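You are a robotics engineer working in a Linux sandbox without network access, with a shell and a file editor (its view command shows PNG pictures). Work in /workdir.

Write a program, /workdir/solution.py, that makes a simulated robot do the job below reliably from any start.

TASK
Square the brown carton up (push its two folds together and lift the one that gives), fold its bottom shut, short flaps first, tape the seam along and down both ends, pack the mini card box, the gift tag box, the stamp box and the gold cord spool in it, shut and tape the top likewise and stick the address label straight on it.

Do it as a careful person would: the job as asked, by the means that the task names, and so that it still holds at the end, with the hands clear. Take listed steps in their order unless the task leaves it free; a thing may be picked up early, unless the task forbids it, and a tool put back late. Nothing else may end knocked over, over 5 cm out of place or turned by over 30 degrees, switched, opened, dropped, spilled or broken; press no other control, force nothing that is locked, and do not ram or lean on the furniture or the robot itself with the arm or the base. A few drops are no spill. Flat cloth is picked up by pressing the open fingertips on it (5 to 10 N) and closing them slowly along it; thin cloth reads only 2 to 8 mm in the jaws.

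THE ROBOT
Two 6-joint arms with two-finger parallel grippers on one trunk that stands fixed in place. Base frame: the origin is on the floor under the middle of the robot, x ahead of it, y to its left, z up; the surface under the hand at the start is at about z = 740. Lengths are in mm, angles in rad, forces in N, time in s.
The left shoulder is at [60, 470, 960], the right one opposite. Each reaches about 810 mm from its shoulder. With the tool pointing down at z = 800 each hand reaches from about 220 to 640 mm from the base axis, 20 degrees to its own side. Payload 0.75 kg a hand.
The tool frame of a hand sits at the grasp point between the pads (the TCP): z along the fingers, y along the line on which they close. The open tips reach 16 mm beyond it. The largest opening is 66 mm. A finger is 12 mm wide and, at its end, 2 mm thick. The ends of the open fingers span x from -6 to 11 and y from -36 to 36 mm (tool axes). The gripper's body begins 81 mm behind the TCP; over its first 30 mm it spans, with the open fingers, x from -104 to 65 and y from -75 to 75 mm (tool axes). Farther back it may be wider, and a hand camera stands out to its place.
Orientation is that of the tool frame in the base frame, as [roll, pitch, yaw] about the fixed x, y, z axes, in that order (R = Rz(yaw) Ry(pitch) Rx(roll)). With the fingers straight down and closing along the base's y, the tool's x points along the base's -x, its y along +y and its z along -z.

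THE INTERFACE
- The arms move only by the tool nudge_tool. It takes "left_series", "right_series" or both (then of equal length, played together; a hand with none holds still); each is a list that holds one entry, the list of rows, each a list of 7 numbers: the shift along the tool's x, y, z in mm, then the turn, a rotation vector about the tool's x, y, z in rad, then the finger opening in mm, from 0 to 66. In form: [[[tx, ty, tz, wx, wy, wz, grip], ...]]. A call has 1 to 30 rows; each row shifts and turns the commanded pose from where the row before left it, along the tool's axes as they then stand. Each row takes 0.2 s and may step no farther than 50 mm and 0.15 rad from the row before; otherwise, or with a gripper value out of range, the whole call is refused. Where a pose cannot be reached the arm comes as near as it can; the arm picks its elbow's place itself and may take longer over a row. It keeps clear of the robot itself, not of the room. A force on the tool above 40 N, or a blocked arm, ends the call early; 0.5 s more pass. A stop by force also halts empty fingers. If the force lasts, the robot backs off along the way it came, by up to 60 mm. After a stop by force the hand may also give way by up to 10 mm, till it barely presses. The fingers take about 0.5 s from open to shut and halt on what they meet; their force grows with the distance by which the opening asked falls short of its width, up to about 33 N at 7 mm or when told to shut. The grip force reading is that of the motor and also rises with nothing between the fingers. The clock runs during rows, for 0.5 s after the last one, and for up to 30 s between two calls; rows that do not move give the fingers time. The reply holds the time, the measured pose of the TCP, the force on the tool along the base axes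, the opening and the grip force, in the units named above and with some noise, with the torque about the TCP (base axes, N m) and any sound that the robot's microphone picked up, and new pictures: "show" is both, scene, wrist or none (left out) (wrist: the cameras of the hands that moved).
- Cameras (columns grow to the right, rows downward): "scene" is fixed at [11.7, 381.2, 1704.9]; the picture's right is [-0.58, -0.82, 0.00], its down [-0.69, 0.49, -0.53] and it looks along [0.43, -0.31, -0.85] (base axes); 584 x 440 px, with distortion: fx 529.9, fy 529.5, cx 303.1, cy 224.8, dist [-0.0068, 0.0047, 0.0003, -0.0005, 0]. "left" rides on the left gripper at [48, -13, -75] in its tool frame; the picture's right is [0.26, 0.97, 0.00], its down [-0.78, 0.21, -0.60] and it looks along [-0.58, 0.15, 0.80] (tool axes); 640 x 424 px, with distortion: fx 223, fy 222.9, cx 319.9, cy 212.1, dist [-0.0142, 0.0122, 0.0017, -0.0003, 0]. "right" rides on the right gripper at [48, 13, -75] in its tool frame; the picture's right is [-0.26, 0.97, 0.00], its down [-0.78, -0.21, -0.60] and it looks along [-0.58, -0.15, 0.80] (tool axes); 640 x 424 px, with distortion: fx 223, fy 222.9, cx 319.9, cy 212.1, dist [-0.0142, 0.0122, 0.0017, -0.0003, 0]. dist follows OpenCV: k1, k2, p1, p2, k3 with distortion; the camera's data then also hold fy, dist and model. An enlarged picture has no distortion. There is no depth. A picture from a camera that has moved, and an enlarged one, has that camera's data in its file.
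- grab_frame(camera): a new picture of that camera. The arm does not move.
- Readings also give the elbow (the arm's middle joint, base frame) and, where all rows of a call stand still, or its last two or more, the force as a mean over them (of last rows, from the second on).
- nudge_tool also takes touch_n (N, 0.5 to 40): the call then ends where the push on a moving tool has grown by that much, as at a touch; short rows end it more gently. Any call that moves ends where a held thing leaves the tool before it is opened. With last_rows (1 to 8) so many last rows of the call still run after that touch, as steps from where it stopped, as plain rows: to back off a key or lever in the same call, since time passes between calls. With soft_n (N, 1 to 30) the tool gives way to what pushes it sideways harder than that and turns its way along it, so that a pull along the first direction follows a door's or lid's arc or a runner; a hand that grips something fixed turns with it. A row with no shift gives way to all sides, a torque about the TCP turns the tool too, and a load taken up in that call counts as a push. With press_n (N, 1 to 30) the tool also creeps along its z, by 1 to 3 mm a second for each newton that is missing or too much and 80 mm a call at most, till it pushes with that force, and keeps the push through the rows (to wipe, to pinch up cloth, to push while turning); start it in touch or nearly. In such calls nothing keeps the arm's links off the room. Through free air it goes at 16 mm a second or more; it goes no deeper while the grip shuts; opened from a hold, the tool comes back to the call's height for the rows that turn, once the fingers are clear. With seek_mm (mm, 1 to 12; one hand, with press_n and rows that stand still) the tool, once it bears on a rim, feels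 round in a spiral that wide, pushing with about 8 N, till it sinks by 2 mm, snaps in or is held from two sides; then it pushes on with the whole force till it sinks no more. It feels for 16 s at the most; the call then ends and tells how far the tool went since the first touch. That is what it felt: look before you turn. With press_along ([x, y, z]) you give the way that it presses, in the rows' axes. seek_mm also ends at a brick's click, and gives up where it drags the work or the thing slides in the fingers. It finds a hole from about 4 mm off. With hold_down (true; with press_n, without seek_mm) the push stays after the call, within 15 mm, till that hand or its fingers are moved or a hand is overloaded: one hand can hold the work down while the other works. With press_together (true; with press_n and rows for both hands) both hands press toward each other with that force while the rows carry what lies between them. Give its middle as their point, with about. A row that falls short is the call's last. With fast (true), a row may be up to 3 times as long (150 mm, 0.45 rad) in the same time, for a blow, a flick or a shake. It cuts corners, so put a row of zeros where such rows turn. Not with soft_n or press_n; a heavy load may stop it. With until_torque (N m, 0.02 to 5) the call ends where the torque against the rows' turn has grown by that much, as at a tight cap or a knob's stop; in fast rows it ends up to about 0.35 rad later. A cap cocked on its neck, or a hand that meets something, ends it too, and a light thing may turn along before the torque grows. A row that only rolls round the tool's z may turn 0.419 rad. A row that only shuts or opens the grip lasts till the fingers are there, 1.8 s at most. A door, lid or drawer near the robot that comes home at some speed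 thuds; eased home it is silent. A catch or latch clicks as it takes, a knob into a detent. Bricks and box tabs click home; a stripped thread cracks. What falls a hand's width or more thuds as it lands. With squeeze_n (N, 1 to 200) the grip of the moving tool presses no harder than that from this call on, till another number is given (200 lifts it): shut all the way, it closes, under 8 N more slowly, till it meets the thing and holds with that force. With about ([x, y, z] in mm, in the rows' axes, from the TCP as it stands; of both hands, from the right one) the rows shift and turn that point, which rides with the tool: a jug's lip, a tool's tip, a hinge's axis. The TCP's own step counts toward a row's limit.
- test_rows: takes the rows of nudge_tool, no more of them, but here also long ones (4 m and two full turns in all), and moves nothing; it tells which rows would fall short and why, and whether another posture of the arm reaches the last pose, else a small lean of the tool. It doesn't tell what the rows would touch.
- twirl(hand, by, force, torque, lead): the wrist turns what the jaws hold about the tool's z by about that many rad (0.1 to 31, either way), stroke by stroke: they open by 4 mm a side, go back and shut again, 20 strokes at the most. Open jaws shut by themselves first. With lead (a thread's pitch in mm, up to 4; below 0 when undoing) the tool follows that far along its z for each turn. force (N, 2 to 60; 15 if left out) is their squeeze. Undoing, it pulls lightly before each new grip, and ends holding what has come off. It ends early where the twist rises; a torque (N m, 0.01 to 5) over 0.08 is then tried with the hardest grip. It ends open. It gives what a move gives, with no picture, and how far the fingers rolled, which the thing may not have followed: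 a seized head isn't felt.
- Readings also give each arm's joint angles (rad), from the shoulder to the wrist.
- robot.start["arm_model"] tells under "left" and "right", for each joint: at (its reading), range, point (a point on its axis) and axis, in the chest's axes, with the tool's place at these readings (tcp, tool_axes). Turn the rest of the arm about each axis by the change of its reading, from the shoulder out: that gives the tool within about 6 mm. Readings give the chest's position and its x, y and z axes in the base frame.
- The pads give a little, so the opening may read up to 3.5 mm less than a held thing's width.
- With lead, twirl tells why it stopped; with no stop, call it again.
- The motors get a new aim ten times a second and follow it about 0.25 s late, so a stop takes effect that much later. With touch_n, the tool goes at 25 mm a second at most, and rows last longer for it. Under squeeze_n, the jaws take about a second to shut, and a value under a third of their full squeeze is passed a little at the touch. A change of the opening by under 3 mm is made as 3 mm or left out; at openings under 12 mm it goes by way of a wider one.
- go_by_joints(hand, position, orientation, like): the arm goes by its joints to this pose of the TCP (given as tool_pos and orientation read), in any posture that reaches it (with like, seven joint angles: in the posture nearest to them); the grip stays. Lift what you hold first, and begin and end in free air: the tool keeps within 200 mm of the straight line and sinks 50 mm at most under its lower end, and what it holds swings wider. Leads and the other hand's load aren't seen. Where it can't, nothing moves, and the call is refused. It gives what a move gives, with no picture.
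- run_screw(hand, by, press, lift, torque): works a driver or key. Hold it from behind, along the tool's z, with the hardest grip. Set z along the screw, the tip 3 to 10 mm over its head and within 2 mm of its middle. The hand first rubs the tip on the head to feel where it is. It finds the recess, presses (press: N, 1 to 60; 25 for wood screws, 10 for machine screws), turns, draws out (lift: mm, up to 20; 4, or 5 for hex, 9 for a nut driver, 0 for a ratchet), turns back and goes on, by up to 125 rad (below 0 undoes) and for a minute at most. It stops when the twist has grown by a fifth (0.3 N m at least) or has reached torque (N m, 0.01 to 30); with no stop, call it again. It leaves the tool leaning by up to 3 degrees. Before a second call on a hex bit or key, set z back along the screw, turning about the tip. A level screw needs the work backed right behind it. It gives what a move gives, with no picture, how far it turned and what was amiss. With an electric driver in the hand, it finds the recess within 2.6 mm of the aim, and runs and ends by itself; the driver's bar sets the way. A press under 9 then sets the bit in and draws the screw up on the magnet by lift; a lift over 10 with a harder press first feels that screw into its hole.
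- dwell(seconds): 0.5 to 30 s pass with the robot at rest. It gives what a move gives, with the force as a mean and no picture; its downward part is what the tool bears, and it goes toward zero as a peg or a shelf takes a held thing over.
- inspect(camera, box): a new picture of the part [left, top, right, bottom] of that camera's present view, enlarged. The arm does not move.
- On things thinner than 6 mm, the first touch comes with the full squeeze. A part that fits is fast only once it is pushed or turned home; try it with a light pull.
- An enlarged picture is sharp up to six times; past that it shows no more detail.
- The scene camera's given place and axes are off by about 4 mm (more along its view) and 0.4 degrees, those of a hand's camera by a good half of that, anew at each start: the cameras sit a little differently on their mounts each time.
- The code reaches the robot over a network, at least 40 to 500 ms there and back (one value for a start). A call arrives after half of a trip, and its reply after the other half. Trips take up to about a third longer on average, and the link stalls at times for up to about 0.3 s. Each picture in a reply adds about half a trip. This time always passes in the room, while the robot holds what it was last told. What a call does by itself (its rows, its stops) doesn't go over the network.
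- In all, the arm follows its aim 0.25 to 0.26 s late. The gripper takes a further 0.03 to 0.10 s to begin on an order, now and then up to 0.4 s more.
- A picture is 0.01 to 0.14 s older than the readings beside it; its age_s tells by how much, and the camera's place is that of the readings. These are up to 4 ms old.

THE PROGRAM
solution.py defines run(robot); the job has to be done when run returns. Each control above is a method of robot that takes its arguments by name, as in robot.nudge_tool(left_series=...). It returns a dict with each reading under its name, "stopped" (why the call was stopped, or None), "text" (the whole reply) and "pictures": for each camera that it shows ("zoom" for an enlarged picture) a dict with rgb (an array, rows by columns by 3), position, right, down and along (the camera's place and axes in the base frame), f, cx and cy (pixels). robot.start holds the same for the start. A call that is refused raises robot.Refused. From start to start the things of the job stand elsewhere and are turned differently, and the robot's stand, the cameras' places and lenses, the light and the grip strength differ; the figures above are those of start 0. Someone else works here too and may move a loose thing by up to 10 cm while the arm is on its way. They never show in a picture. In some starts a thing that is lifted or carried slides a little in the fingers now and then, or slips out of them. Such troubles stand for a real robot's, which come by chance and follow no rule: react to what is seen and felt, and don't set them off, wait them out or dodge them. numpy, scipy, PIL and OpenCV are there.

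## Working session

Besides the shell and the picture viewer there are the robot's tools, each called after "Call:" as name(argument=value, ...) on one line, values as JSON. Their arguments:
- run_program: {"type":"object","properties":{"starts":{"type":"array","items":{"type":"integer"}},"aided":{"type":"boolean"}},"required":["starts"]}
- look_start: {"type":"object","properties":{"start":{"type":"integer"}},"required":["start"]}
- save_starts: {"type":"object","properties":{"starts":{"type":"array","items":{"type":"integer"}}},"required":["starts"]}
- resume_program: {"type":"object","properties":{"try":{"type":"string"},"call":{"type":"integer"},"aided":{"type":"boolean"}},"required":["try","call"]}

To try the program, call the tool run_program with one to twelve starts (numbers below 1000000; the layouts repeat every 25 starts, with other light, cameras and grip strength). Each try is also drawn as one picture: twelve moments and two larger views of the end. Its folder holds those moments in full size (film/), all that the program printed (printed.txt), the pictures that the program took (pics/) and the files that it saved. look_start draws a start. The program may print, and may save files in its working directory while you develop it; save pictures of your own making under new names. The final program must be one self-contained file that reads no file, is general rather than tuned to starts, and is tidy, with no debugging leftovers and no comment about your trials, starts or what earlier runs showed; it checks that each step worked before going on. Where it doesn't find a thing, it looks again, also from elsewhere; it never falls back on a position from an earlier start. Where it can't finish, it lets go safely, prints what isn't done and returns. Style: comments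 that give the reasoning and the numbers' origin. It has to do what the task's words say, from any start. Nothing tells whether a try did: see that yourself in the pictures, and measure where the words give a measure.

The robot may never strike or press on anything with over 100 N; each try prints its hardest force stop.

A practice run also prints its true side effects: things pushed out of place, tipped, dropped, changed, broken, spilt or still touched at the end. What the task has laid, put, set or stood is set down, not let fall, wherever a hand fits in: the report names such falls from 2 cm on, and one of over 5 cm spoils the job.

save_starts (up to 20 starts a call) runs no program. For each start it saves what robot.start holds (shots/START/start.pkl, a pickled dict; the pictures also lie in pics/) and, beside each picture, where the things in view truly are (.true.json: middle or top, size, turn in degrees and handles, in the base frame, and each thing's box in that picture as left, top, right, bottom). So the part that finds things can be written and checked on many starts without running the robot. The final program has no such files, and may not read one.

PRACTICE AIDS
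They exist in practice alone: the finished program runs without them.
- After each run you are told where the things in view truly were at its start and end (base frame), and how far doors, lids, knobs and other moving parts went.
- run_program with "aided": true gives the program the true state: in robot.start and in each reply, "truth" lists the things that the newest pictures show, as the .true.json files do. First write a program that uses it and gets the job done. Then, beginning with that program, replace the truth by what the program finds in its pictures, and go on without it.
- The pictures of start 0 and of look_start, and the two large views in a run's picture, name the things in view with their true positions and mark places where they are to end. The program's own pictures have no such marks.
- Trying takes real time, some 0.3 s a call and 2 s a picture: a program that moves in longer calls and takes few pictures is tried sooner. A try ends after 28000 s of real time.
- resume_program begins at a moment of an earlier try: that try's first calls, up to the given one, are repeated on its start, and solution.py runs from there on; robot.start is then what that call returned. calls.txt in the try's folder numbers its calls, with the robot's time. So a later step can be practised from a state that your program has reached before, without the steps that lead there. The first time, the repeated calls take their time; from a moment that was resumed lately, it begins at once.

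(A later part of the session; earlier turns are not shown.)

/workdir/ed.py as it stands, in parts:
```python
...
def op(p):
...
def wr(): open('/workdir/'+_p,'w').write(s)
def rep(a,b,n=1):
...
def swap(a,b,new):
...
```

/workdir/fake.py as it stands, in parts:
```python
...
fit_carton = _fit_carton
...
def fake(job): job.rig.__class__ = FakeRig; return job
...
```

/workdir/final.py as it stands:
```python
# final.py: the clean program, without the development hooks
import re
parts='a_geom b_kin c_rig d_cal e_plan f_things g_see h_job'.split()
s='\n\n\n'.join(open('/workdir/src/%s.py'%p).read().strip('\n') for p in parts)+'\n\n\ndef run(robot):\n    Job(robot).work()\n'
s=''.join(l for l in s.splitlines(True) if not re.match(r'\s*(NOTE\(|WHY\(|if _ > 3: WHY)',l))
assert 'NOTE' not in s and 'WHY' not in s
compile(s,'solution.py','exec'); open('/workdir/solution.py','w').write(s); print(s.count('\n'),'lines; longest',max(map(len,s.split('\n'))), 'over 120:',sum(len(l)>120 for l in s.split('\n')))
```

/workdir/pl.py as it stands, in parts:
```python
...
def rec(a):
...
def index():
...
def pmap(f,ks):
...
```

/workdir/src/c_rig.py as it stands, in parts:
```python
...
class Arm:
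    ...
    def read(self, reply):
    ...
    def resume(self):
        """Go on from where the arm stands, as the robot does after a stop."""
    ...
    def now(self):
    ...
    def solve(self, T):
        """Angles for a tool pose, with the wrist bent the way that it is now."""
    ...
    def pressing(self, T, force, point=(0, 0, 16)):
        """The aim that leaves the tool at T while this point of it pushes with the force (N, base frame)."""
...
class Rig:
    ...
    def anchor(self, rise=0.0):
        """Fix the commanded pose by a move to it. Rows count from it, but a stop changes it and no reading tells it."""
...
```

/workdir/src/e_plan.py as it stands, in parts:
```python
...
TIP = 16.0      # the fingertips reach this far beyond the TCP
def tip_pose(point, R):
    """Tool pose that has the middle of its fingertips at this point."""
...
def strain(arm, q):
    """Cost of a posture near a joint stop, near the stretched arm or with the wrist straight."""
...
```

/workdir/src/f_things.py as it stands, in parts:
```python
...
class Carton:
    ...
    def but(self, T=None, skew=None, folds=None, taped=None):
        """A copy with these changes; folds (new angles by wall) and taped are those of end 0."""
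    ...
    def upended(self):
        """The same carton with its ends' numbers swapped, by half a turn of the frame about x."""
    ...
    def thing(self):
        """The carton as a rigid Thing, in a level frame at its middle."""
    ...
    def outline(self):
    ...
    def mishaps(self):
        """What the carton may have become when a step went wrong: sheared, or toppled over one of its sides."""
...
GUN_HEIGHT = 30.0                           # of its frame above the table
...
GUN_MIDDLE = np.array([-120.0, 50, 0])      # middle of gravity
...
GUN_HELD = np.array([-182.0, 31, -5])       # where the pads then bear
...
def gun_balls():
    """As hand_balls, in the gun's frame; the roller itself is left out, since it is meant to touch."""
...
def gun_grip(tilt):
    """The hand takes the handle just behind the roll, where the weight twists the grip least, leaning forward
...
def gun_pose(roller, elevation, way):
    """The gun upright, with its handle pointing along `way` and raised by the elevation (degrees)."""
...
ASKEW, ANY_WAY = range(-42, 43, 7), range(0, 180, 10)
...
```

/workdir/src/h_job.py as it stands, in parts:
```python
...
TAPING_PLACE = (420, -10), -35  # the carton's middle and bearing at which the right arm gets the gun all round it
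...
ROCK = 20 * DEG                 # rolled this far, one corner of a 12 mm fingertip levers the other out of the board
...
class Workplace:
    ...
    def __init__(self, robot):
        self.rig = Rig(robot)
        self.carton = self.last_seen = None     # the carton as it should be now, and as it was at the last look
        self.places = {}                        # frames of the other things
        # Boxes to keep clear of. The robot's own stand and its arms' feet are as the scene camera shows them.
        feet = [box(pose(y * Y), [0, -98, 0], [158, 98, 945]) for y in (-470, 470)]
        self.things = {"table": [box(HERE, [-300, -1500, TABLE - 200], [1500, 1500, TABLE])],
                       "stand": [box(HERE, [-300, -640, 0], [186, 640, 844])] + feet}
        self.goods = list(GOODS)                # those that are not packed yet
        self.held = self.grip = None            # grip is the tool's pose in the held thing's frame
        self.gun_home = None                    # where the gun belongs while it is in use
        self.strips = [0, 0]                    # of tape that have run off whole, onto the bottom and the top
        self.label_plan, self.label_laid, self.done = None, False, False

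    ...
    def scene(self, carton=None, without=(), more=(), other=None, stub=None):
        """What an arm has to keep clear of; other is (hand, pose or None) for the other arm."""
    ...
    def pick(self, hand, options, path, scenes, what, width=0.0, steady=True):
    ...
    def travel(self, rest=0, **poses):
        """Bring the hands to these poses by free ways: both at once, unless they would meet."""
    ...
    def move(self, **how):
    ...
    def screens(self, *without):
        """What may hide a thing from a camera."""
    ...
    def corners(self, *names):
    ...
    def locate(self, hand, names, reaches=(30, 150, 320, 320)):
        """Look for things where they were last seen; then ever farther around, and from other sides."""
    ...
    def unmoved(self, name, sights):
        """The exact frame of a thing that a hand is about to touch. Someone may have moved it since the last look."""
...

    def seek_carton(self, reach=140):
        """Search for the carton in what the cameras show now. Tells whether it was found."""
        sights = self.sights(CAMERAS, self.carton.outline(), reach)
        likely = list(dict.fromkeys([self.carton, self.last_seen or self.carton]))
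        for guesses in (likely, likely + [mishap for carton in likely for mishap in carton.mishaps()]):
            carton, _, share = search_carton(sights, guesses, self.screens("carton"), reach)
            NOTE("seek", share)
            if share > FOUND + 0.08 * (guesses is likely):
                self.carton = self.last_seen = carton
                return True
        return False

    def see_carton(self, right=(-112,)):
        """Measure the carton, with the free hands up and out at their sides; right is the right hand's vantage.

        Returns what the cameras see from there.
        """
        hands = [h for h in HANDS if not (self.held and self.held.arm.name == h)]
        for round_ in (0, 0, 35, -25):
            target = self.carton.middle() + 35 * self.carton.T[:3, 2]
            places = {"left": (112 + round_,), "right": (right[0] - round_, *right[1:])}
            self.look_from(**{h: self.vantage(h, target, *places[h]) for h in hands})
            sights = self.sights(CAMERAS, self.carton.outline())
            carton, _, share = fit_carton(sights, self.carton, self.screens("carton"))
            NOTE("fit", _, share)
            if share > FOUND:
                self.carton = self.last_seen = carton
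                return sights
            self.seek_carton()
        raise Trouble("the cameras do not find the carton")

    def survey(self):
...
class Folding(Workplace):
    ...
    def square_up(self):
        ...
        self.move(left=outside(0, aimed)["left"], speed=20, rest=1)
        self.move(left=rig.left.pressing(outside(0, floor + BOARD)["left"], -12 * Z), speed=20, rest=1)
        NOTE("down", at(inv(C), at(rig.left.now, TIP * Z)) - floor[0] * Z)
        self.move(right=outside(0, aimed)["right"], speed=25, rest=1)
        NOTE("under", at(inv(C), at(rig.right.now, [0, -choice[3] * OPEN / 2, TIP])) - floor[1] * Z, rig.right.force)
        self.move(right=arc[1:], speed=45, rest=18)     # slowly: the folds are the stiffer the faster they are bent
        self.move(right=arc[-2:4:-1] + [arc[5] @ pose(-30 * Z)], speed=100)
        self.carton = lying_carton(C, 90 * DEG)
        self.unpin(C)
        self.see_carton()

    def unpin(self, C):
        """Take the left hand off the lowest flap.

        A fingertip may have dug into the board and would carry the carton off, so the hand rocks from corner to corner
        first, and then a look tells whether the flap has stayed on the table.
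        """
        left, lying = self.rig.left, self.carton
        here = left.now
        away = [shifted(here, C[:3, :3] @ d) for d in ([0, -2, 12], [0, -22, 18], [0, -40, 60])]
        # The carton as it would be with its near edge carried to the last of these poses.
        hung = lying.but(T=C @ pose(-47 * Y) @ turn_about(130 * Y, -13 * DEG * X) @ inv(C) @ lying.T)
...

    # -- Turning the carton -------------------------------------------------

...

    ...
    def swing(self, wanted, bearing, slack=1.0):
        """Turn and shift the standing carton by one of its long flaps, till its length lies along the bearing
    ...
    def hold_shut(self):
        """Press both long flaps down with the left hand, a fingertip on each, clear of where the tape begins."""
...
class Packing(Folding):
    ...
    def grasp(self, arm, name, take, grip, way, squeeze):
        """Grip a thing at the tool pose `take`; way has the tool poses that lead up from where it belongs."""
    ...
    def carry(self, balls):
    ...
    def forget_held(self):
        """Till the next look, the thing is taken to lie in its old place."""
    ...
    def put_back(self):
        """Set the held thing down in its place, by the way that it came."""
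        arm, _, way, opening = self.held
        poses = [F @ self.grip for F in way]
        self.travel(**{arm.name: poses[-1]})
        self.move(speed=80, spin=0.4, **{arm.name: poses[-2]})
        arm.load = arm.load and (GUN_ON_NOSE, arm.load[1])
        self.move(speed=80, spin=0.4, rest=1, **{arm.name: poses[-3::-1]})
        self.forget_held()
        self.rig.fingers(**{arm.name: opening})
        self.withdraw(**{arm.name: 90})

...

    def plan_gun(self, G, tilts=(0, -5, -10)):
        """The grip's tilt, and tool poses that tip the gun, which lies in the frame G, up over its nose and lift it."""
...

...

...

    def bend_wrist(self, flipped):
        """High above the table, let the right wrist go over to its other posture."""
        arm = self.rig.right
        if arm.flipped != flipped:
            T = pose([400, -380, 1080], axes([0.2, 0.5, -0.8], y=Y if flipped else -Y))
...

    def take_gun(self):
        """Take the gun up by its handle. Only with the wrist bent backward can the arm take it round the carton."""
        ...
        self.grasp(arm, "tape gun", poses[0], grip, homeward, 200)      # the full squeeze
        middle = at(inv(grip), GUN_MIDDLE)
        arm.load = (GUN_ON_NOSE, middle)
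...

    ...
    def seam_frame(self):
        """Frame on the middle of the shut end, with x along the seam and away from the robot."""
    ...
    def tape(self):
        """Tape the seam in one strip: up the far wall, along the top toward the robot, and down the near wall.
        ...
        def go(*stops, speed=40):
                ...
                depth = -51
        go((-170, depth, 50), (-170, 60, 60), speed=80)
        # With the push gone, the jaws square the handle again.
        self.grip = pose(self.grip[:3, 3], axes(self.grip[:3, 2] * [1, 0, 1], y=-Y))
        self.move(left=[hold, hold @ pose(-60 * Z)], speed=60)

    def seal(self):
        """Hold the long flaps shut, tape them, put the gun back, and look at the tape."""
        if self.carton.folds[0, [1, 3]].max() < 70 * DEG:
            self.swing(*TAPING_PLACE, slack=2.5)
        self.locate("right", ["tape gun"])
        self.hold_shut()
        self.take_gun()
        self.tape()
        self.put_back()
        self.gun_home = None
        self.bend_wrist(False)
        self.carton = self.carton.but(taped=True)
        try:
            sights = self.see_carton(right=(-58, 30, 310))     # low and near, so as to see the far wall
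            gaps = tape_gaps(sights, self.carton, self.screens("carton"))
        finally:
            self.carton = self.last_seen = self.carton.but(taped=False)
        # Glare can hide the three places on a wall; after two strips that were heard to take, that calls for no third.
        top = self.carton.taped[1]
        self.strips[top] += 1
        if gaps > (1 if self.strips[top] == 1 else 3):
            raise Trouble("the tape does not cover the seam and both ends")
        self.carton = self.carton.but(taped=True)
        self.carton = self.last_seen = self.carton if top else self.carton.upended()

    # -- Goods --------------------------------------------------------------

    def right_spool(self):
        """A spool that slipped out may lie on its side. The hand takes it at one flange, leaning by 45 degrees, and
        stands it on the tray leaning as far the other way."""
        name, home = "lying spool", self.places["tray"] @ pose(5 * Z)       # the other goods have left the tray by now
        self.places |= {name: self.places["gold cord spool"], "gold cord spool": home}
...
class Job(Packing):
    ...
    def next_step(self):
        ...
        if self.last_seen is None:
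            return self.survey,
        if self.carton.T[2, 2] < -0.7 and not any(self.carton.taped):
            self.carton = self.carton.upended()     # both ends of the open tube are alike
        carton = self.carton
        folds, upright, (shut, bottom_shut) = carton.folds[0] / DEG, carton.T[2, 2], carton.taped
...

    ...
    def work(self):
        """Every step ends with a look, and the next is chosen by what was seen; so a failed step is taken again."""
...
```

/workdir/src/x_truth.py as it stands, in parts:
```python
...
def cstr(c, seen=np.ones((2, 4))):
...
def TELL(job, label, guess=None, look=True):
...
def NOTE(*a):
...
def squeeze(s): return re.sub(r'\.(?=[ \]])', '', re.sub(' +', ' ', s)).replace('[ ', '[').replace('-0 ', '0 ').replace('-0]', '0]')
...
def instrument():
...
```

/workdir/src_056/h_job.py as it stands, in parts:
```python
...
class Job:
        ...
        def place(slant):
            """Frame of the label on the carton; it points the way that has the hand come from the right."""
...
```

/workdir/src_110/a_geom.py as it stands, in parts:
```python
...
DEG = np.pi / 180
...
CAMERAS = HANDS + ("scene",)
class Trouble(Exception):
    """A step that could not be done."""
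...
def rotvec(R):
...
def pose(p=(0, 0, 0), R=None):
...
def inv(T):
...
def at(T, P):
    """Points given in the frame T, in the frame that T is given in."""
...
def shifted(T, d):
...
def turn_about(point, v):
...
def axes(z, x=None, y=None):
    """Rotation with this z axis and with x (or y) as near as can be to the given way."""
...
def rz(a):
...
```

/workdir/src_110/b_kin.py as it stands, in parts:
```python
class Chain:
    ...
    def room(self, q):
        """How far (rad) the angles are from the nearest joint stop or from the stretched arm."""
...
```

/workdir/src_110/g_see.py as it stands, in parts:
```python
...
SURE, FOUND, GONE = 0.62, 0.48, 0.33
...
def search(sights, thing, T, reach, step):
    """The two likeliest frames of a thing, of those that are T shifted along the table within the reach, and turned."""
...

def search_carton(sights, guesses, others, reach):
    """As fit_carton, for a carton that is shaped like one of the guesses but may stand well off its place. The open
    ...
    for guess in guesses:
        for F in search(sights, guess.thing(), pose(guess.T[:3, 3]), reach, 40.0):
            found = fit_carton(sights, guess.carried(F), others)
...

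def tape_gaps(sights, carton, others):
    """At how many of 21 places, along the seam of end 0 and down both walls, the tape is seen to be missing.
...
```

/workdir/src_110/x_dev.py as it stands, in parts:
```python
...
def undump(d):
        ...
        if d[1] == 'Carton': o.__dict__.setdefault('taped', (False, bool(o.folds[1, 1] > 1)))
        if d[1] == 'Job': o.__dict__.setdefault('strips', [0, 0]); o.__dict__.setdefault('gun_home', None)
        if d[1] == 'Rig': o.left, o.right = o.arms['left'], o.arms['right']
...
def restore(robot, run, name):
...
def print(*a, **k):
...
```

```bash
cd /workdir; cat > e1.py <<'E'
exec(open('/workdir/ed.py').read())
op('src/h_job.py')
swap('    def unpin(self, C):','    # -- Turning the carton','''    def lift_off(self, way, height, tilts):
        """Take the shut left hand, which has pressed on the carton from the -y side of the axes `way`, up off it.

        A fingertip may have dug into the board and would carry the carton off, so the hand rocks from corner to corner
        first. A look then tells whether the carton has stayed on the table or hangs by one of these tilts (degrees).
        """
        left, carton = self.rig.left, self.carton
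        here = left.now
        away = [shifted(here, way @ d) for d in ([0, -2, 12], [0, -22, 18], [0, -40, height])]
        hung = [carton.but(T=away[-1] @ inv(here) @ turn_about(at(here, TIP * Z), -tilt * DEG * way[:, 0]) @ carton.T)
                for tilt in tilts]
        for _ in range(3):
            self.move(left=[left.pressing(here @ pose(R=rz(k * ROCK)), -3 * Z) for k in (0, 1, -1)], speed=40, spin=0.4)
            self.move(left=[away[0] @ pose(R=rz(-ROCK))] + away[1:], speed=60, rest=1)
            sights = self.sights(CAMERAS, carton.outline())
            (_, down, _), *up = (fit_carton(sights, guess, self.screens("carton")) for guess in [carton] + hung)
            NOTE("lift off", down, *[u[1:] for u in up])
            if not any(share > FOUND and score > 1.2 * down for _, score, share in up):
                return
        raise Trouble("the carton clings to the left hand")

''')
rep("        self.unpin(C)\n","        self.lift_off(way, 60, [13])\n")
rep("        self.move(left=[hold, hold @ pose(-60 * Z)], speed=60)\n","        self.lift_off(S[:3, :3] @ rz(np.pi), 40, [10, 16, 22])\n")
# gun
swap('    def plan_gun(self','    def bend_wrist','''    def plan_gun(self, G, grips):
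        """The best of the grips (cost, grip), and tool poses that tip the gun, which lies in the frame G, up over its
        nose and lift it."""
        nose = at(G, [5, -8, -GUN_HEIGHT])

        def raising(choice, shares=(0.33, 0.65)):
            grip, lean, elevation, veer = choice
            upright = rotvec(gun_pose(Z, elevation, rz(veer * DEG) @ -G[:3, 0])[:3, :3] @ G[:3, :3].T)
            poses = [turn_about(nose, upright * s) @ G @ grip for s in (*shares, 1)]
            lying = G @ turn_about([0, 31, -10], lean * DEG * X) @ grip
            return [lying] + poses[:-1] + [shifted(poses[-1], [-20, 0, 110])]

        options = [(cost + lean / 5 + abs(rise - 45) / 40 + abs(veer + 15) / 50, (grip, lean, rise, veer))
                   for cost, grip in grips for lean in range(2, 15) for rise in (45, 60) for veer in (0, -15, -30)]
        choice = self.pick("right", options, raising, self.scene(without=["tape gun"]), "handle the tape gun", 22.0)
        return choice[0], raising(choice, np.linspace(0.02 * choice[1], 0.65, 10))

    def homeward(self):
        """Tool poses that lead up from the gun's place, as the gun now sits in the hand. Where it has swivelled too far
        for the arm, the hand makes up for only a part of that, and the table turns the gun back in the jaws."""
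        swivel = rotvec(gun_grip(-5)[:3, :3] @ self.grip[:3, :3].T)
        self.rig.right.carried = None       # the gun is meant to touch the table
        _, poses = self.plan_gun(self.gun_home, [(4 * s, turn_about(GUN_HELD, s * swivel) @ self.grip)
                                                 for s in np.linspace(0, 1, 5)])
        self.carry(gun_balls())
        return poses

''')
swap('        arm = self.rig.right\n        arm.grip = 44','        middle = at(inv(grip), GUN_MIDDLE)','''        arm, grips = self.rig.right, [(tilt / 15, gun_grip(-tilt)) for tilt in (0, 5, 10)]
        arm.grip = 44
        self.bend_wrist(True)
        self.travel(rest=2, right=self.plan_gun(self.places["tape gun"], grips)[1][0] @ pose(-90 * Z))
        G = self.unmoved("tape gun", self.sights(["right"], self.corners("tape gun")))
        # If the gun slipped out in an earlier attempt, it is still to go back to where it lay before that.
        self.places["tape gun"] = self.gun_home = G if self.gun_home is None else self.gun_home
        grip, poses = self.plan_gun(G, grips)
        self.travel(right=poses[0] @ pose(-90 * Z))
        self.grasp(arm, "tape gun", poses[0], grip, poses, 200)     # the full squeeze
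''')
rep('''        arm, _, way, opening = self.held
        poses = [F @ self.grip for F in way]
''','''        arm, name, way, opening = self.held
        poses = self.homeward() if name == "tape gun" else [F @ self.grip for F in way]
''')
wr()
E
python3 e1.py; sh b.sh; ls runs/114_start289 | grep "see_2[5-9]\|see_3" | tr '\n' ' '
cat > r8.py <<'E'
exec(open('/workdir/fake.py').read())
I=index()
ks=[k for k,v in I.items() if v=='see_held_gun' and int(k[:3])>=103]
last=[k for k,n in zip(ks,ks[1:]+['x:0']) if n.split(':')[0]!=k.split(':')[0] or int(n.split(':')[1])-int(k.split(':')[1])>30]
import io, contextlib
def one(k):
    job=fake(rec(k)['job'])
    job.grip = pose(job.grip[:3, 3], axes(job.grip[:3, 2] * [1, 0, 1], y=-Y))
    job.gun_home=job.places['tape gun']
    sw=rotvec(gun_grip(-5)[:3, :3] @ job.grip[:3, :3].T)[1]/DEG
    f=io.StringIO()
    with contextlib.redirect_stdout(f):
        try: P=job.homeward()
        except Trouble as t: print('T',t)
    L=f.getvalue().split('\n')
    return '%s swivel %.0f tip %s %s'%(k,sw,np.round(at(job.grip,TIP*Z)),squeeze(L[0][32:]))+' z0 %.2f'%job.grip[0,2]
for r in pmap(one,last): print(r)
E
python3 r8.py | awk '{print}' | cut -c1-140 | sort -k3 -n | sed -n '1,8p;30,33p;55,80p'
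```

```text
see_250.pkl see_263.pkl see_267.pkl see_276.pkl see_286.pkl see_298.pkl see_320.pkl see_328.pkl see_336.pkl see_344.pkl 114_289:298 swivel -18 tip [-185.   32.   11.] t 6.40 (z[-0.16 0 -0.99] y[0 -1 0],7,45,-30) z0 -0.38
103_222:302 swivel -2 tip [-193.   32.  -15.] t 2.68 (z[-0.13 0 -0.99] y[0 -1 0],4,45,-15) z0 -0.13
103_225:307 swivel -2 tip [-198.   31.  -16.] t 2.85 (z[-0.12 0 -0.99] y[0 -1 0],6,45,-15) z0 -0.12
103_225:656 swivel -2 tip [-194.   31.  -16.] t 2.92 (z[-0.11 0 -0.99] y[0 -1 0],6,45,-15) z0 -0.11
104_238:301 swivel -2 tip [-196.   32.  -13.] t 2.89 (z[-0.12 0 -0.99] y[0 -1 0],5,45,-15) z0 -0.12
114_274:436 swivel -2 tip [-197.   32.  -13.] t 3.06 (z[-0.12 0 -0.99] y[0 -1 0],6,45,-15) z0 -0.12
104_234:815 swivel -1 tip [-199.   33.  -14.] t 3.06 (z[-0.1 0 -0.99] y[0 -1 0],5,45,-15) z0 -0.10
106_234:763 swivel -1 tip [-197.   32.  -13.] t 2.89 (z[-0.1 0 -0.99] y[0 -1 0],7,45,-15) z0 -0.10
104_226:638 swivel 9 tip [-186.   31.  -14.] t 3.26 (z[0.07 0 -1 ] y[0 -1 0],12,45,-15) z0 0.07
104_228:298 swivel 9 tip [-188.   31.  -14.] t 2.96 (z[0.08 0 -1 ] y[0 -1 0],9,45,-15) z0 0.08
104_228:645 swivel 9 tip [-190.   31.  -15.] t 2.96 (z[0.07 0 -1 ] y[0 -1 0],9,45,-15) z0 0.07
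104_235:302 swivel 9 tip [-188.   32.  -15.] t 3.02 (z[0.07 0 -1 ] y[0 -1 0],10,45,-15) z0 0.07
109_258:638 swivel 10 tip [-189.   31.  -19.] t 3.86 (z[0.09 0 -1 ] y[0 -1 0],12,45,-15) z0 0.09
109_259:302 swivel 10 tip [-196.   31.  -17.] t 3.40 (z[0.09 0 -1 ] y[0 -1 0],13,45,-15) z0 0.09
109_259:787 swivel 10 tip [-189.   31.  -16.] t 3.37 (z[0.09 0 -1 ] y[0 -1 0],12,45,-15) z0 0.09
109_260:288 swivel 10 tip [-188.   32.  -15.] t 2.98 (z[0.09 0 -1 ] y[0 -1 0],10,45,-15) z0 0.09
109_261:303 swivel 10 tip [-191.   31.  -18.] t 3.10 (z[0.08 0 -1 ] y[0 -1 0],11,45,-15) z0 0.08
114_277:702 swivel 10 tip [-188.   31.  -17.] t 3.02 (z[0.09 0 -1 ] y[0 -1 0],7,45,-15) z0 0.09
114_279:654 swivel 10 tip [-192.   32.  -17.] t 3.35 (z[0.09 0 -1 ] y[0 -1 0],12,45,-15) z0 0.09
103_218:303 swivel 11 tip [-189.   32.  -15.] t 3.62 (z[0.11 0 -0.99] y[0 -1 0],14,45,-15) z0 0.11
103_219:654 swivel 11 tip [-187.   32.  -16.] t 3.17 (z[0.11 0 -0.99] y[0 -1 0],11,45,-15) z0 0.11
109_255:632 swivel 11 tip [-189.   31.  -17.] t 3.19 (z[0.1 0 -0.99] y[0 -1 0],12,45,-15) z0 0.10
109_258:304 swivel 11 tip [-188.   31.  -18.] t 3.82 (z[0.11 0 -0.99] y[0 -1 0],13,45,-15) z0 0.11
109_260:659 swivel 11 tip [-188.   31.  -16.] t 2.96 (z[0.11 0 -0.99] y[0 -1 0],10,45,-15) z0 0.11
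114_295:641 swivel 11 tip [-188.   31.  -18.] t 3.36 (z[0.11 0 -0.99] y[0 -1 0],11,45,-15) z0 0.11
104_229:656 swivel 12 tip [-188.   34.  -18.] t 3.47 (z[0.12 0 -0.99] y[0 -1 0],13,45,-15) z0 0.12
109_257:308 swivel 12 tip [-191.   32.  -18.] t 3.28 (z[0.12 0 -0.99] y[0 -1 0],12,45,-15) z0 0.12
109_251:636 swivel 13 tip [-190.   32.  -14.] t 3.35 (z[0.15 0 -0.99] y[0 -1 0],13,45,-15) z0 0.15
```

```bash
cd /workdir; cat > r9.py <<'E'
exec(open('/workdir/fake.py').read())
I=index()
ks=[k for k,v in I.items() if v=='see_held_gun' and int(k[:3])>=103]
last=[k for k,n in zip(ks,ks[1:]+['x:0']) if n.split(':')[0]!=k.split(':')[0] or int(n.split(':')[1])-int(k.split(':')[1])>30]
def one(k):
    job=fake(rec(k)['job']); arm=job.rig.right
    job.grip = pose(job.grip[:3, 3], axes(job.grip[:3, 2] * [1, 0, 1], y=-Y))
    Q=[arm.solve(F@job.grip) for F in job.held.way]
    return '%s z0 %.2f rooms %s strain %s q0 %s'%(k,job.grip[0,2],[int(arm.chain.room(q-arm.offset)/DEG) for q in Q[:3]+Q[-2:]],[round(strain(arm,q),1) for q in Q[:2]+Q[-1:]],np.round(Q[0]/DEG))
for r in pmap(one,last): print(squeeze(r))
E
python3 r9.py | sort -k3 -n | sed -n '1,5p;20,24p;40,44p;58,80p'
```

```text
114_289:298 z0 -0.38 rooms [4, 12, 16, 5, -8] strain [np.float64(1.1), np.float64(0.2), 100.0] q0 [5 38 90 -169 -74 4]
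103_222:302 z0 -0.13 rooms [3, 7, 14, 36, 23] strain [100.0, np.float64(0.9), 0.0] q0 [25 38 91 -172 -55 34]
103_225:307 z0 -0.12 rooms [2, 6, 14, 39, 25] strain [100.0, np.float64(0.9), 0.0] q0 [31 35 98 -171 -50 39]
104_238:301 z0 -0.12 rooms [2, 5, 13, 35, 27] strain [100.0, np.float64(1.0), 0.0] q0 [36 38 91 -172 -54 36]
114_274:436 z0 -0.12 rooms [2, 7, 14, 33, 31] strain [100.0, np.float64(0.7), 0.0] q0 [31 41 85 -171 -57 38]
103_215:299 z0 0.02 rooms [9, 20, 26, 41, 25] strain [np.float64(0.5), 0.0, 0.0] q0 [34 29 110 -166 -37 16]
103_218:645 z0 0.04 rooms [7, 20, 27, 41, 31] strain [np.float64(0.7), 0.0, 0.0] q0 [28 30 108 -166 -35 22]
109_253:300 z0 0.05 rooms [8, 16, 21, 25, 10] strain [np.float64(0.6), np.float64(0.0), np.float64(0.3)] q0 [17 31 104 -167 -42 -3]
109_256:304 z0 0.05 rooms [5, 17, 23, 33, 37] strain [np.float64(1.0), np.float64(0.0), 0.0] q0 [32 39 89 -169 -44 27]
109_256:648 z0 0.05 rooms [5, 17, 22, 32, 37] strain [np.float64(1.0), np.float64(0.0), 0.0] q0 [31 40 88 -169 -44 25]
103_216:640 z0 0.08 rooms [8, 18, 24, 37, 23] strain [np.float64(0.7), 0.0, 0.0] q0 [11 31 107 -164 -35 6]
103_219:303 z0 0.08 rooms [8, 18, 25, 41, 23] strain [np.float64(0.8), np.float64(0.0), 0.0] q0 [27 28 112 -168 -33 16]
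104_226:306 z0 0.08 rooms [7, 20, 27, 48, 32] strain [np.float64(0.8), 0.0, 0.0] q0 [34 24 119 -168 -28 24]
104_228:298 z0 0.08 rooms [9, 16, 22, 27, 12] strain [np.float64(0.6), np.float64(0.0), np.float64(0.2)] q0 [17 30 106 -166 -39 -4]
104_235:648 z0 0.08 rooms [12, 19, 25, 32, 19] strain [np.float64(0.6), np.float64(0.0), np.float64(0.0)] q0 [10 33 104 -166 -39 -3]
109_259:787 z0 0.09 rooms [6, 18, 26, 44, 33] strain [np.float64(0.9), 0.0, 0.0] q0 [25 28 114 -168 -30 21]
109_260:288 z0 0.09 rooms [12, 20, 25, 34, 22] strain [np.float64(0.6), np.float64(0.0), 0.0] q0 [10 32 106 -167 -36 0]
114_277:702 z0 0.09 rooms [11, 18, 23, 33, 20] strain [np.float64(0.3), 0.0, 0.0] q0 [5 22 124 -160 -31 -19]
114_279:654 z0 0.09 rooms [8, 21, 28, 45, 32] strain [np.float64(0.8), 0.0, 0.0] q0 [39 27 114 -168 -30 22]
109_255:632 z0 0.10 rooms [6, 16, 24, 44, 28] strain [np.float64(0.9), np.float64(0.0), 0.0] q0 [17 27 115 -168 -29 17]
103_218:303 z0 0.11 rooms [5, 19, 26, 44, 35] strain [np.float64(1.0), 0.0, 0.0] q0 [30 28 112 -168 -29 24]
103_219:654 z0 0.11 rooms [9, 21, 28, 42, 24] strain [np.float64(0.6), 0.0, 0.0] q0 [27 28 114 -167 -29 13]
109_258:304 z0 0.11 rooms [3, 21, 30, 50, 34] strain [100.0, 0.0, 0.0] q0 [35 23 123 -170 -22 35]
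109_260:659 z0 0.11 rooms [12, 20, 25, 33, 22] strain [np.float64(0.6), np.float64(0.0), 0.0] q0 [10 32 106 -166 -36 -1]
114_295:641 z0 0.11 rooms [4, 20, 30, 44, 29] strain [100.0, 0.0, 0.0] q0 [25 19 131 -171 -20 32]
104_229:656 z0 0.12 rooms [6, 20, 27, 46, 35] strain [np.float64(1.1), 0.0, 0.0] q0 [38 27 115 -170 -27 25]
109_257:308 z0 0.12 rooms [7, 17, 23, 36, 31] strain [np.float64(0.8), np.float64(0.0), 0.0] q0 [28 32 105 -167 -34 11]
109_251:636 z0 0.15 rooms [5, 18, 26, 48, 34] strain [np.float64(1.0), 0.0, 0.0] q0 [33 24 120 -169 -24 21]
```

```bash
cd /workdir; grep -h "pick take up the tape gun" runs/1{03,04,09,14}_*/log.txt | awk 'NR%3==2{print $NF}' | sort | uniq -c | sort -k1 -n -r | head -30
```

```text
     19 (0,10,45,-15)
     11 (0,9,45,-15)
      8 (0,11,45,-15)
      5 (-10,3,60,-15)
      3 (0,10,60,-30)
      3 (-10,4,60,-15)
      2 (0,8,45,-15)
      2 (-5,6,45,-15)
      1 (0,7,45,-15)
      1 (0,12,45,-15)
      1 (0,10,60,-15)
      1 (-5,5,45,-15)
      1 (-10,3,45,-15)
      1 (-10,2,60,-15)
      1 (-10,2,45,0)
```

```bash
cd /workdir; cat > e1.py <<'E'
exec(open('/workdir/ed.py').read())
op('src/g_see.py')
rep('def search_carton(sights, guesses, others, reach):','def search_carton(sights, guesses, others, reach, turns=ASKEW):')
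rep('search(sights, guess.thing(), pose(guess.T[:3, 3]), reach, 40.0)','search(sights, guess.thing()._replace(turns=turns), pose(guess.T[:3, 3]), reach, 40.0)')
wr()
op('src/h_job.py')
rep('def seek_carton(self, reach=140):','def seek_carton(self, reach=140, turns=ASKEW):')
rep('search_carton(sights, guesses, self.screens("carton"), reach)','search_carton(sights, guesses, self.screens("carton"), reach, turns)')
rep('''        for round_ in (0, 0, 35, -25):
''','''        for k, round_ in enumerate((0, 0, 35, -25)):
''')
rep('''            self.seek_carton()
        raise Trouble("the cameras do not find the carton")
''','''            if not self.seek_carton() and k > 0:
                self.seek_carton(320, ANY_WAY)      # all that the hands reach
        raise Trouble("the cameras do not find the carton")
''')
wr()
E
python3 e1.py; sh b.sh; cat > r9.py <<'E'
exec(open('/workdir/pl.py').read())
I=index()
ks=[k for k,v in I.items() if v=='seek_carton' and k.startswith('114_274') and int(k[8:])>455][:6]
def one(k):
    d=rec(k); job=d['job']; S=sights(d); t=time.process_time(); o=k+' '+str([tuple(s.view.size) for s in S])
    likely=list(dict.fromkeys([job.carton,job.last_seen]))
    for g in (likely, likely+[m for c in likely for m in c.mishaps()]):
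        c,sc,sh=search_carton(S,g,job.screens('carton'),320,ANY_WAY)
        o+='\n   %d guesses %.0f %.2f %s %.0fs'%(len(g),sc,sh,c and cstr(c),time.process_time()-t)
    return o
for r in pmap(one,ks): print(squeeze(r))
E
python3 r9.py | grep -v strip
```

```text
Still running in the background as job /tmp/bash_jobs.1000/966ba666d3c1 (pid 11565).
```

```bash
cat /tmp/bash_jobs.1000/966ba666d3c1/stdout | cut -c1-170
```

```text
114_274:461 [(np.int64(640), np.int64(422)), (np.int64(640), np.int64(424)), (np.int64(584), np.int64(443))]
 2 guesses 163 0.48 K[389 178 857] hd 53 up[0 3 57] skew 91 F0[91,97,91,91] F1[0,0,0,0] 18s
 19 guesses 324 0.74 K[355 211 823] hd 53 up[0 -57 1] skew 88 F0[90,90,90,90] F1[0,0,0,0] 179s
114_274:469 [(np.int64(640), np.int64(422)), (np.int64(640), np.int64(424)), (np.int64(584), np.int64(443))]
 2 guesses 158 0.48 K[389 179 857] hd 53 up[0 3 57] skew 91 F0[91,97,91,91] F1[0,0,0,0] 18s
 19 guesses 323 0.74 K[354 211 823] hd 53 up[0 -57 1] skew 88 F0[90,90,90,90] F1[0,0,0,0] 181s
114_274:477 [(np.int64(640), np.int64(422)), (np.int64(640), np.int64(424)), (np.int64(584), np.int64(443))]
 2 guesses 162 0.46 K[389 178 858] hd 53 up[0 3 57] skew 92 F0[89,93,95,93] F1[0,0,0,0] 21s
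 19 guesses 369 0.73 K[355 210 824] hd 53 up[0 -57 0] skew 88 F0[90,90,90,90] F1[0,0,0,0] 187s
114_274:485 [(np.int64(640), np.int64(422)), (np.int64(640), np.int64(424)), (np.int64(584), np.int64(443))]
 2 guesses 175 0.49 K[389 180 856] hd 53 up[0 3 57] skew 91 F0[94,94,90,91] F1[0,0,0,0] 17s
 19 guesses 301 0.69 K[355 211 823] hd 53 up[0 -57 1] skew 88 F0[90,90,90,90] F1[0,0,0,0] 165s
114_274:489 [(np.int64(640), np.int64(422)), (np.int64(640), np.int64(424)), (np.int64(584), np.int64(443))]
 2 guesses 172 0.49 K[390 179 856] hd 53 up[0 3 57] skew 91 F0[93,94,90,92] F1[0,0,0,0] 18s
 28 guesses 310 0.72 K[355 210 823] hd 53 up[0 -57 1] skew 88 F0[92,90,97,90] F1[0,0,0,0] 210s
114_274:497 [(np.int64(640), np.int64(422)), (np.int64(640), np.int64(422)), (np.int64(584), np.int64(443))]
 2 guesses 141 0.47 K[389 176 859] hd 53 up[0 3 57] skew 92 F0[88,98,92,91] F1[0,0,0,0] 19s
 28 guesses 331 0.83 K[355 210 824] hd 53 up[0 -57 1] skew 87 F0[90,90,90,90] F1[0,0,0,0] 234s
```

```bash
cd /workdir; cat > e1.py <<'E'
exec(open('/workdir/ed.py').read())
op('src/h_job.py')
rep("if not self.seek_carton() and k > 0:","if not self.seek_carton() and k == 1:")
rep('''        self.label_plan, self.label_laid''','''        self.fresh_tape = False                 # whether the last of them is still to be looked at
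        self.label_plan, self.label_laid''')
rep('''        self.move(speed=80, spin=0.4, rest=1, **{arm.name: poses[-3::-1]})
        self.forget_held()
''','''        self.move(speed=80, spin=0.4, rest=1, **{arm.name: poses[-3::-1]})
        self.forget_held()
        self.gun_home = None
''')
rep('''        go((-170, depth, 50), (-170, 60, 60), speed=80)
''','''        go((-170, depth, 50), (-170, 60, 60), speed=80)
        self.strips[self.carton.taped[1]] += 1
        self.fresh_tape = True
''')
swap('    def seal(self):','    # -- Goods','''    def seal(self):
        """Hold the long flaps shut, tape them and put the gun back."""
        if self.carton.folds[0, [1, 3]].max() < 70 * DEG:
            self.swing(*TAPING_PLACE, slack=2.5)
        self.locate("right", ["tape gun"])
        self.hold_shut()
        self.take_gun()
        self.tape()
        self.put_back()

    def check_tape(self):
        """Look whether the tape lies along the seam and down both ends. First the gun has to be back in its place."""
        if self.gun_home is not None:
            self.locate("right", ["tape gun"])
            self.take_gun()
            self.put_back()
        self.bend_wrist(False)
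        self.carton = self.carton.but(taped=True)
        try:
            sights = self.see_carton(right=(-58, 30, 310))     # low and near, so as to see the far wall
            gaps = tape_gaps(sights, self.carton, self.screens("carton"))
        finally:
            self.carton = self.last_seen = self.carton.but(taped=False)
        # Glare can hide the three places on a wall; after two strips that were heard to take, that calls for no third.
        top, self.fresh_tape = self.carton.taped[1], False
        if gaps > (1 if self.strips[top] == 1 else 3):
            raise Trouble("the tape does not cover the seam and both ends")
        self.carton = self.carton.but(taped=True)
        self.carton = self.last_seen = self.carton if top else self.carton.upended()

''')
rep('''            return self.survey,
''','''            return self.survey,
        if self.fresh_tape:
            return self.check_tape,
''')
wr()
op('src/x_dev.py')
rep("o.__dict__.setdefault('gun_home', None)","o.__dict__.setdefault('gun_home', None); o.__dict__.setdefault('fresh_tape', False)")
wr()
E
python3 e1.py; cat > src/x_main.py <<'E'
STOP = ('flare', True)
def run(robot):
    global ROCK
    instrument()
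    job = restore(robot, '114_start274', 458); rig = job.rig
    for a in rig.arms.values(): a.resume()
    rig.left.grip = 0; rig.anchor()
    job.carton = job.last_seen = job.carton.but(taped=False)
    S = job.seam_frame(); TELL(job, 'hung')
    hold = tip_pose(at(S, [30, 55, 2]), rig.left.now[:3, :3])
    for ROCK in (0, 20 * DEG):
        job.move(left=[hold, rig.left.pressing(hold, -8 * Z)], speed=50, rest=1); TELL(job, 'down')
        try: job.lift_off(S[:3, :3] @ rz(np.pi), 40, [10, 16, 22])
        except Trouble as t: print('Trouble', t)
        TELL(job, 'after')
    job.strips[0] = 1; job.fresh_tape = True; job.gun_home = None
    try: job.work()
    except Stop: pass
E
sh b.sh
```

```text
(no output)
```

Call:
resume_program(try="114_start274", call=453, aided=true)

```text
start 274: the program ran to its end; ended at 923 s after 64 calls; force stops 0; side effects: none; picture: runs/116_start274/film.png
truly, at the start (base frame, mm): brown carton middle [464.0, 185.0, 742.0], turned -104.0 degrees; mini card box middle [605.0, 472.0, 761.0], turned -76.0 degrees; brown carton inside top [421.0, 196.0, 823.0], turned -104.0 degrees; gift tag box middle [518.0, 448.0, 758.0], turned -81.0 degrees; stamp box middle [422.0, 476.0, 759.0], turned -74.0 degrees; gold cord spool middle [442.0, 383.0, 761.0], turned 102.0 degrees; address label middle [426.0, -382.0, 815.0], turned -79.0 degrees; brown carton back bottom flap middle [336.0, 52.0, 751.0], turned to 0.0 degrees (shut 90.0, open 0.0); brown carton back wall middle [425.0, 30.0, 751.0], turned to 178.0 degrees (shut 90.0, open 0.0); brown carton right wall middle [417.0, 0.0, 745.0], turned to 2.0 degrees (shut 90.0, open 0.0); goods tray middle [517.0, 453.0, 745.0], turned -78.0 degrees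; brown carton front bottom flap middle [375.0, 207.0, 742.0], turned to 0.0 degrees (shut 90.0, open 0.0); brown carton right top flap middle [502.0, -21.0, 745.0], turned to -0.0 degrees (shut 90.0, open 0.0); brown carton back top flap middle [513.0, 7.0, 751.0], turned to 0.0 degrees (shut 90.0, open 0.0); brown carton left bottom flap middle [387.0, 235.0, 748.0], turned to 0.0 degrees (shut 90.0, open 0.0); brown carton left wall middle [471.0, 214.0, 748.0], turned to 2.0 degrees (shut 90.0, open 0.0)
truly, at the end (base frame, mm): brown carton middle [477.0, 55.0, 792.0], turned -90.0 degrees; mini card box middle [605.0, 472.0, 761.0], turned -76.0 degrees; gift tag box middle [518.0, 448.0, 758.0], turned -81.0 degrees; stamp box middle [422.0, 476.0, 759.0], turned -74.0 degrees; gold cord spool middle [442.0, 383.0, 761.0], turned 102.0 degrees; address label middle [426.0, -382.0, 815.0], turned -79.0 degrees; brown carton left top flap middle [395.0, 163.0, 880.0], turned to 0.2 degrees (shut 90.0, open 0.0); brown carton right top flap middle [396.0, -61.0, 880.0], turned to -0.2 degrees (shut 90.0, open 0.0); brown carton back top flap middle [314.0, 48.0, 884.0], turned to 0.7 degrees (shut 90.0, open 0.0); brown carton right wall middle [396.0, -60.0, 792.0], turned to 87.6 degrees (shut 90.0, open 0.0); brown carton left wall middle [395.0, 163.0, 792.0], turned to 87.6 degrees (shut 90.0, open 0.0); brown carton front top flap middle [472.0, 55.0, 883.0], turned to 6.9 degrees (shut 90.0, open 0.0); brown carton back wall middle [314.0, 48.0, 792.0], turned to 92.4 degrees (shut 90.0, open 0.0); brown carton right bottom flap middle [394.0, -20.0, 746.0], turned to 89.9 degrees (shut 90.0, open 0.0); brown carton left bottom flap middle [397.0, 123.0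, 746.0], turned to 89.9 degrees (shut 90.0, open 0.0); red tape gun middle [510.0, -192.0, 769.0], turned -13.0 degrees
truly, parts that move: brown carton back bottom flap turns from 90 (shut) to 0 (open) degrees: 0 at the start, 0 to 90.3 on the way, 90.2 at the end; brown carton back wall turns from 90 (shut) to 0 (open) degrees: 178 at the start, 92.4 to 178 on the way, 92.4 at the end; brown carton right wall turns from 90 (shut) to 0 (open) degrees: 2 at the start, 2 to 87.6 on the way, 87.6 at the end; brown carton front bottom flap turns from 90 (shut) to 0 (open) degrees: 0 at the start, 0 to 90.2 on the way, 90.1 at the end; brown carton right top flap turns from 90 (shut) to 0 (open) degrees: -0 at the start, -0.2 to -0 on the way, -0.2 at the end; brown carton back top flap turns from 90 (shut) to 0 (open) degrees: 0 at the start, -0.9 to 0.7 on the way, 0.7 at the end; brown carton left bottom flap turns from 90 (shut) to 0 (open) degrees: 0 at the start, 0 to 90.5 on the way, 89.9 at the end; brown carton left wall turns from 90 (shut) to 0 (open) degrees: 2 at the start, 2 to 87.6 on the way, 87.6 at the end
Trouble the carton clings to the left hand
```

```bash
cd /workdir; python3 final.py; grep -v "pick look" runs/116_start274/log.txt | cut -c1-200
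```

```text
2851 lines; longest 120 over 120: 0
!! resume mismatch left [-0.65 -0.2   1.58 -0.28  1.43  0.54] [-0.48  0.76  0.9  -0.85  1.55 -0.26]
!! resume mismatch right [ 0.42  0.53  1.09  0.69  1.61 -1.61] [-0.03 -0.2   1.83  0.55  1.34 -0.23]
hung [461] K[420 55 897] hd -43 up[8 12 56] skew 88 F0[92,90,90,90] F1[0,-1,?,7] |l d[0 0 0] w0 |r d[0 1 1] w44
down [463] K[385 12 871] hd -41 up[0 0 57] skew 88 F0[92,90,90,90] F1[0,-1,?,?] |l d[3 -3 15] w0 |r d[0 1 1] w44
   strip 190.66 265.63
   strip 187.46 265.55
   strip 81.67 213.79
   lift off -22.18 (265.63,0.74) (265.55,0.74) (213.79,0.65)
   strip 183.64 258.94
   strip 156.08 256.70
   strip 106.76 214.96
   lift off -28.16 (258.94,0.73) (256.70,0.72) (214.96,0.65)
   strip 201.78 263.63
   strip 182.55 263.10
   strip 108.71 54.43
   lift off -10.64 (263.63,0.74) (263.10,0.74) (108.71,0.42)
Trouble the carton clings to the left hand
after [479] K[425 47 898] hd -43 up[9 12 55] skew 88 F0[92,90,90,90] F1[0,-1,?,?] |l d[0 2 1] w0 |r d[0 1 1] w44
down [481] K[386 12 871] hd -41 up[0 0 57] skew 88 F0[92,90,90,90] F1[0,-1,?,?] |l d[4 -2 16] w0 |r d[0 1 1] w44
   strip 240.12 304.64
   lift off 304.64 (23.45,0.28) (1.20,0.24) (4.71,0.24)
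after [487] K[389 11 871] hd -39 up[0 0 57] skew 88 F0[92,90,90,90] F1[0,0,?,?] |l d[0 -1 3] w0 |r d[0 1 1] w44
== 487 check_tape 
   fit 373.62 0.80
carton [492] K[394 9 870] hd -40 up[0 0 57] skew 88 F0[90,90,90,90] err 10
     tape left 10 10 10 11 11 11 11 10 10 11 11 10 9 9 8 11 11 11 - - -
     tape right - - 6 7 7 7 6 7 7 7 7 7 7 8 8 - - - 6 6 7
     tape scene 4 4 4 4 4 4 5 5 5 5 6 - - - - - - - - - -
   tape TTTTTTTTTTTTTTTTTTTTT
   tails  far 0.46 62 near 0.82 58
== 492 roll 
   pick take hold of the carton left 1.23 (35,42,0,-1)
   pick take hold of the carton right 0.66 (45,42,0,1)
   unmoved carton 0.79 [ 0. -0. -0.] 0.06
   fit 378.99 0.83
carton [506] K[501 0 824] hd -90 up[0 57 0] skew 92 F0[0,7,3,0] err 8
== 506 stand_up 
   plan [1] 12.00
   plan [1] 12.00
   plan [1] 12.00
   plan [1] 12.00
   plan [1] 12.00
   plan [1] 12.00
   plan [1] 12.00
   plan [1] 12.00
   plan [1] 12.00
   plan [1] 12.00
   plan [1] 12.00
   plan [1] 12.00
   plan [1] 12.00
   plan [1] 12.00
   plan [1] 12.00
   plan [1] 12.00
   plan [1] 12.00
   plan [1] 12.00
   plan [1] 12.00
   plan [1] 12.00
   plan [1] 12.00
   plan [1] 12.00
   plan [1] 12.00
   plan [1] 12.00
   plan [1] 12.00
   plan [1] 12.00
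   plan [1] 12.00
   plan [1] 12.00
   plan [1] 12.00
   plan [1] 12.00
   plan [1] 12.00
   plan [1] 12.00
   plan [1] 12.00
   plan [1] 12.00
   plan [1] 12.00
   plan [1] 12.00
   plan [1] 12.00
   plan [1] 12.00
   plan [1] 12.00
   plan [1] 12.00
   plan [1] 12.00
   plan [1] 12.00
   plan [1] 12.00
   plan [1] 11.95 (right,(20,40,-1))
   plan [1] 12.00
   plan [1] 12.00
   plan [1] 12.00
   plan [1] 12.00
   plan [1] 12.00
   plan [1] 11.96 (right,(20,40,-1))
   plan [1] 12.00
   plan [1] 12.00
   plan [1] 12.00
   plan [1] 12.00
   plan [1] 12.00
   plan [1] 12.00
   plan [1] 12.00
   plan [1] 12.00
   plan [1] 12.00
   plan [1] 12.00
   plan [1] 12.00
   plan [1] 12.00
   plan [1] 12.00
   plan [1] 12.00
   plan [1] 12.00
   plan [1] 12.00
   plan [1] 12.00
   plan [1] 12.00
   plan [1] 12.00
   plan [1] 12.00
   plan [1] 12.00
   plan [1] 12.00
   plan [1] 12.00
   plan [1] 12.00
   plan [1] 12.00
   plan [1] 12.00
   plan [1] 12.00
   plan [1] 12.00
   plan [1] 12.00
   plan [1] 12.00
   plan [1] 12.00
   plan [1] 12.00
   plan [1] 12.00
   plan [1] 12.00
   unmoved carton 0.82 [-0. -0. -0.] 0.07
   fit 335.30 0.68
carton [522] K[401 49 793] hd -90 up[0 0 57] skew 92 F0[0,7,0,1] err 7
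== 522 flare 
```

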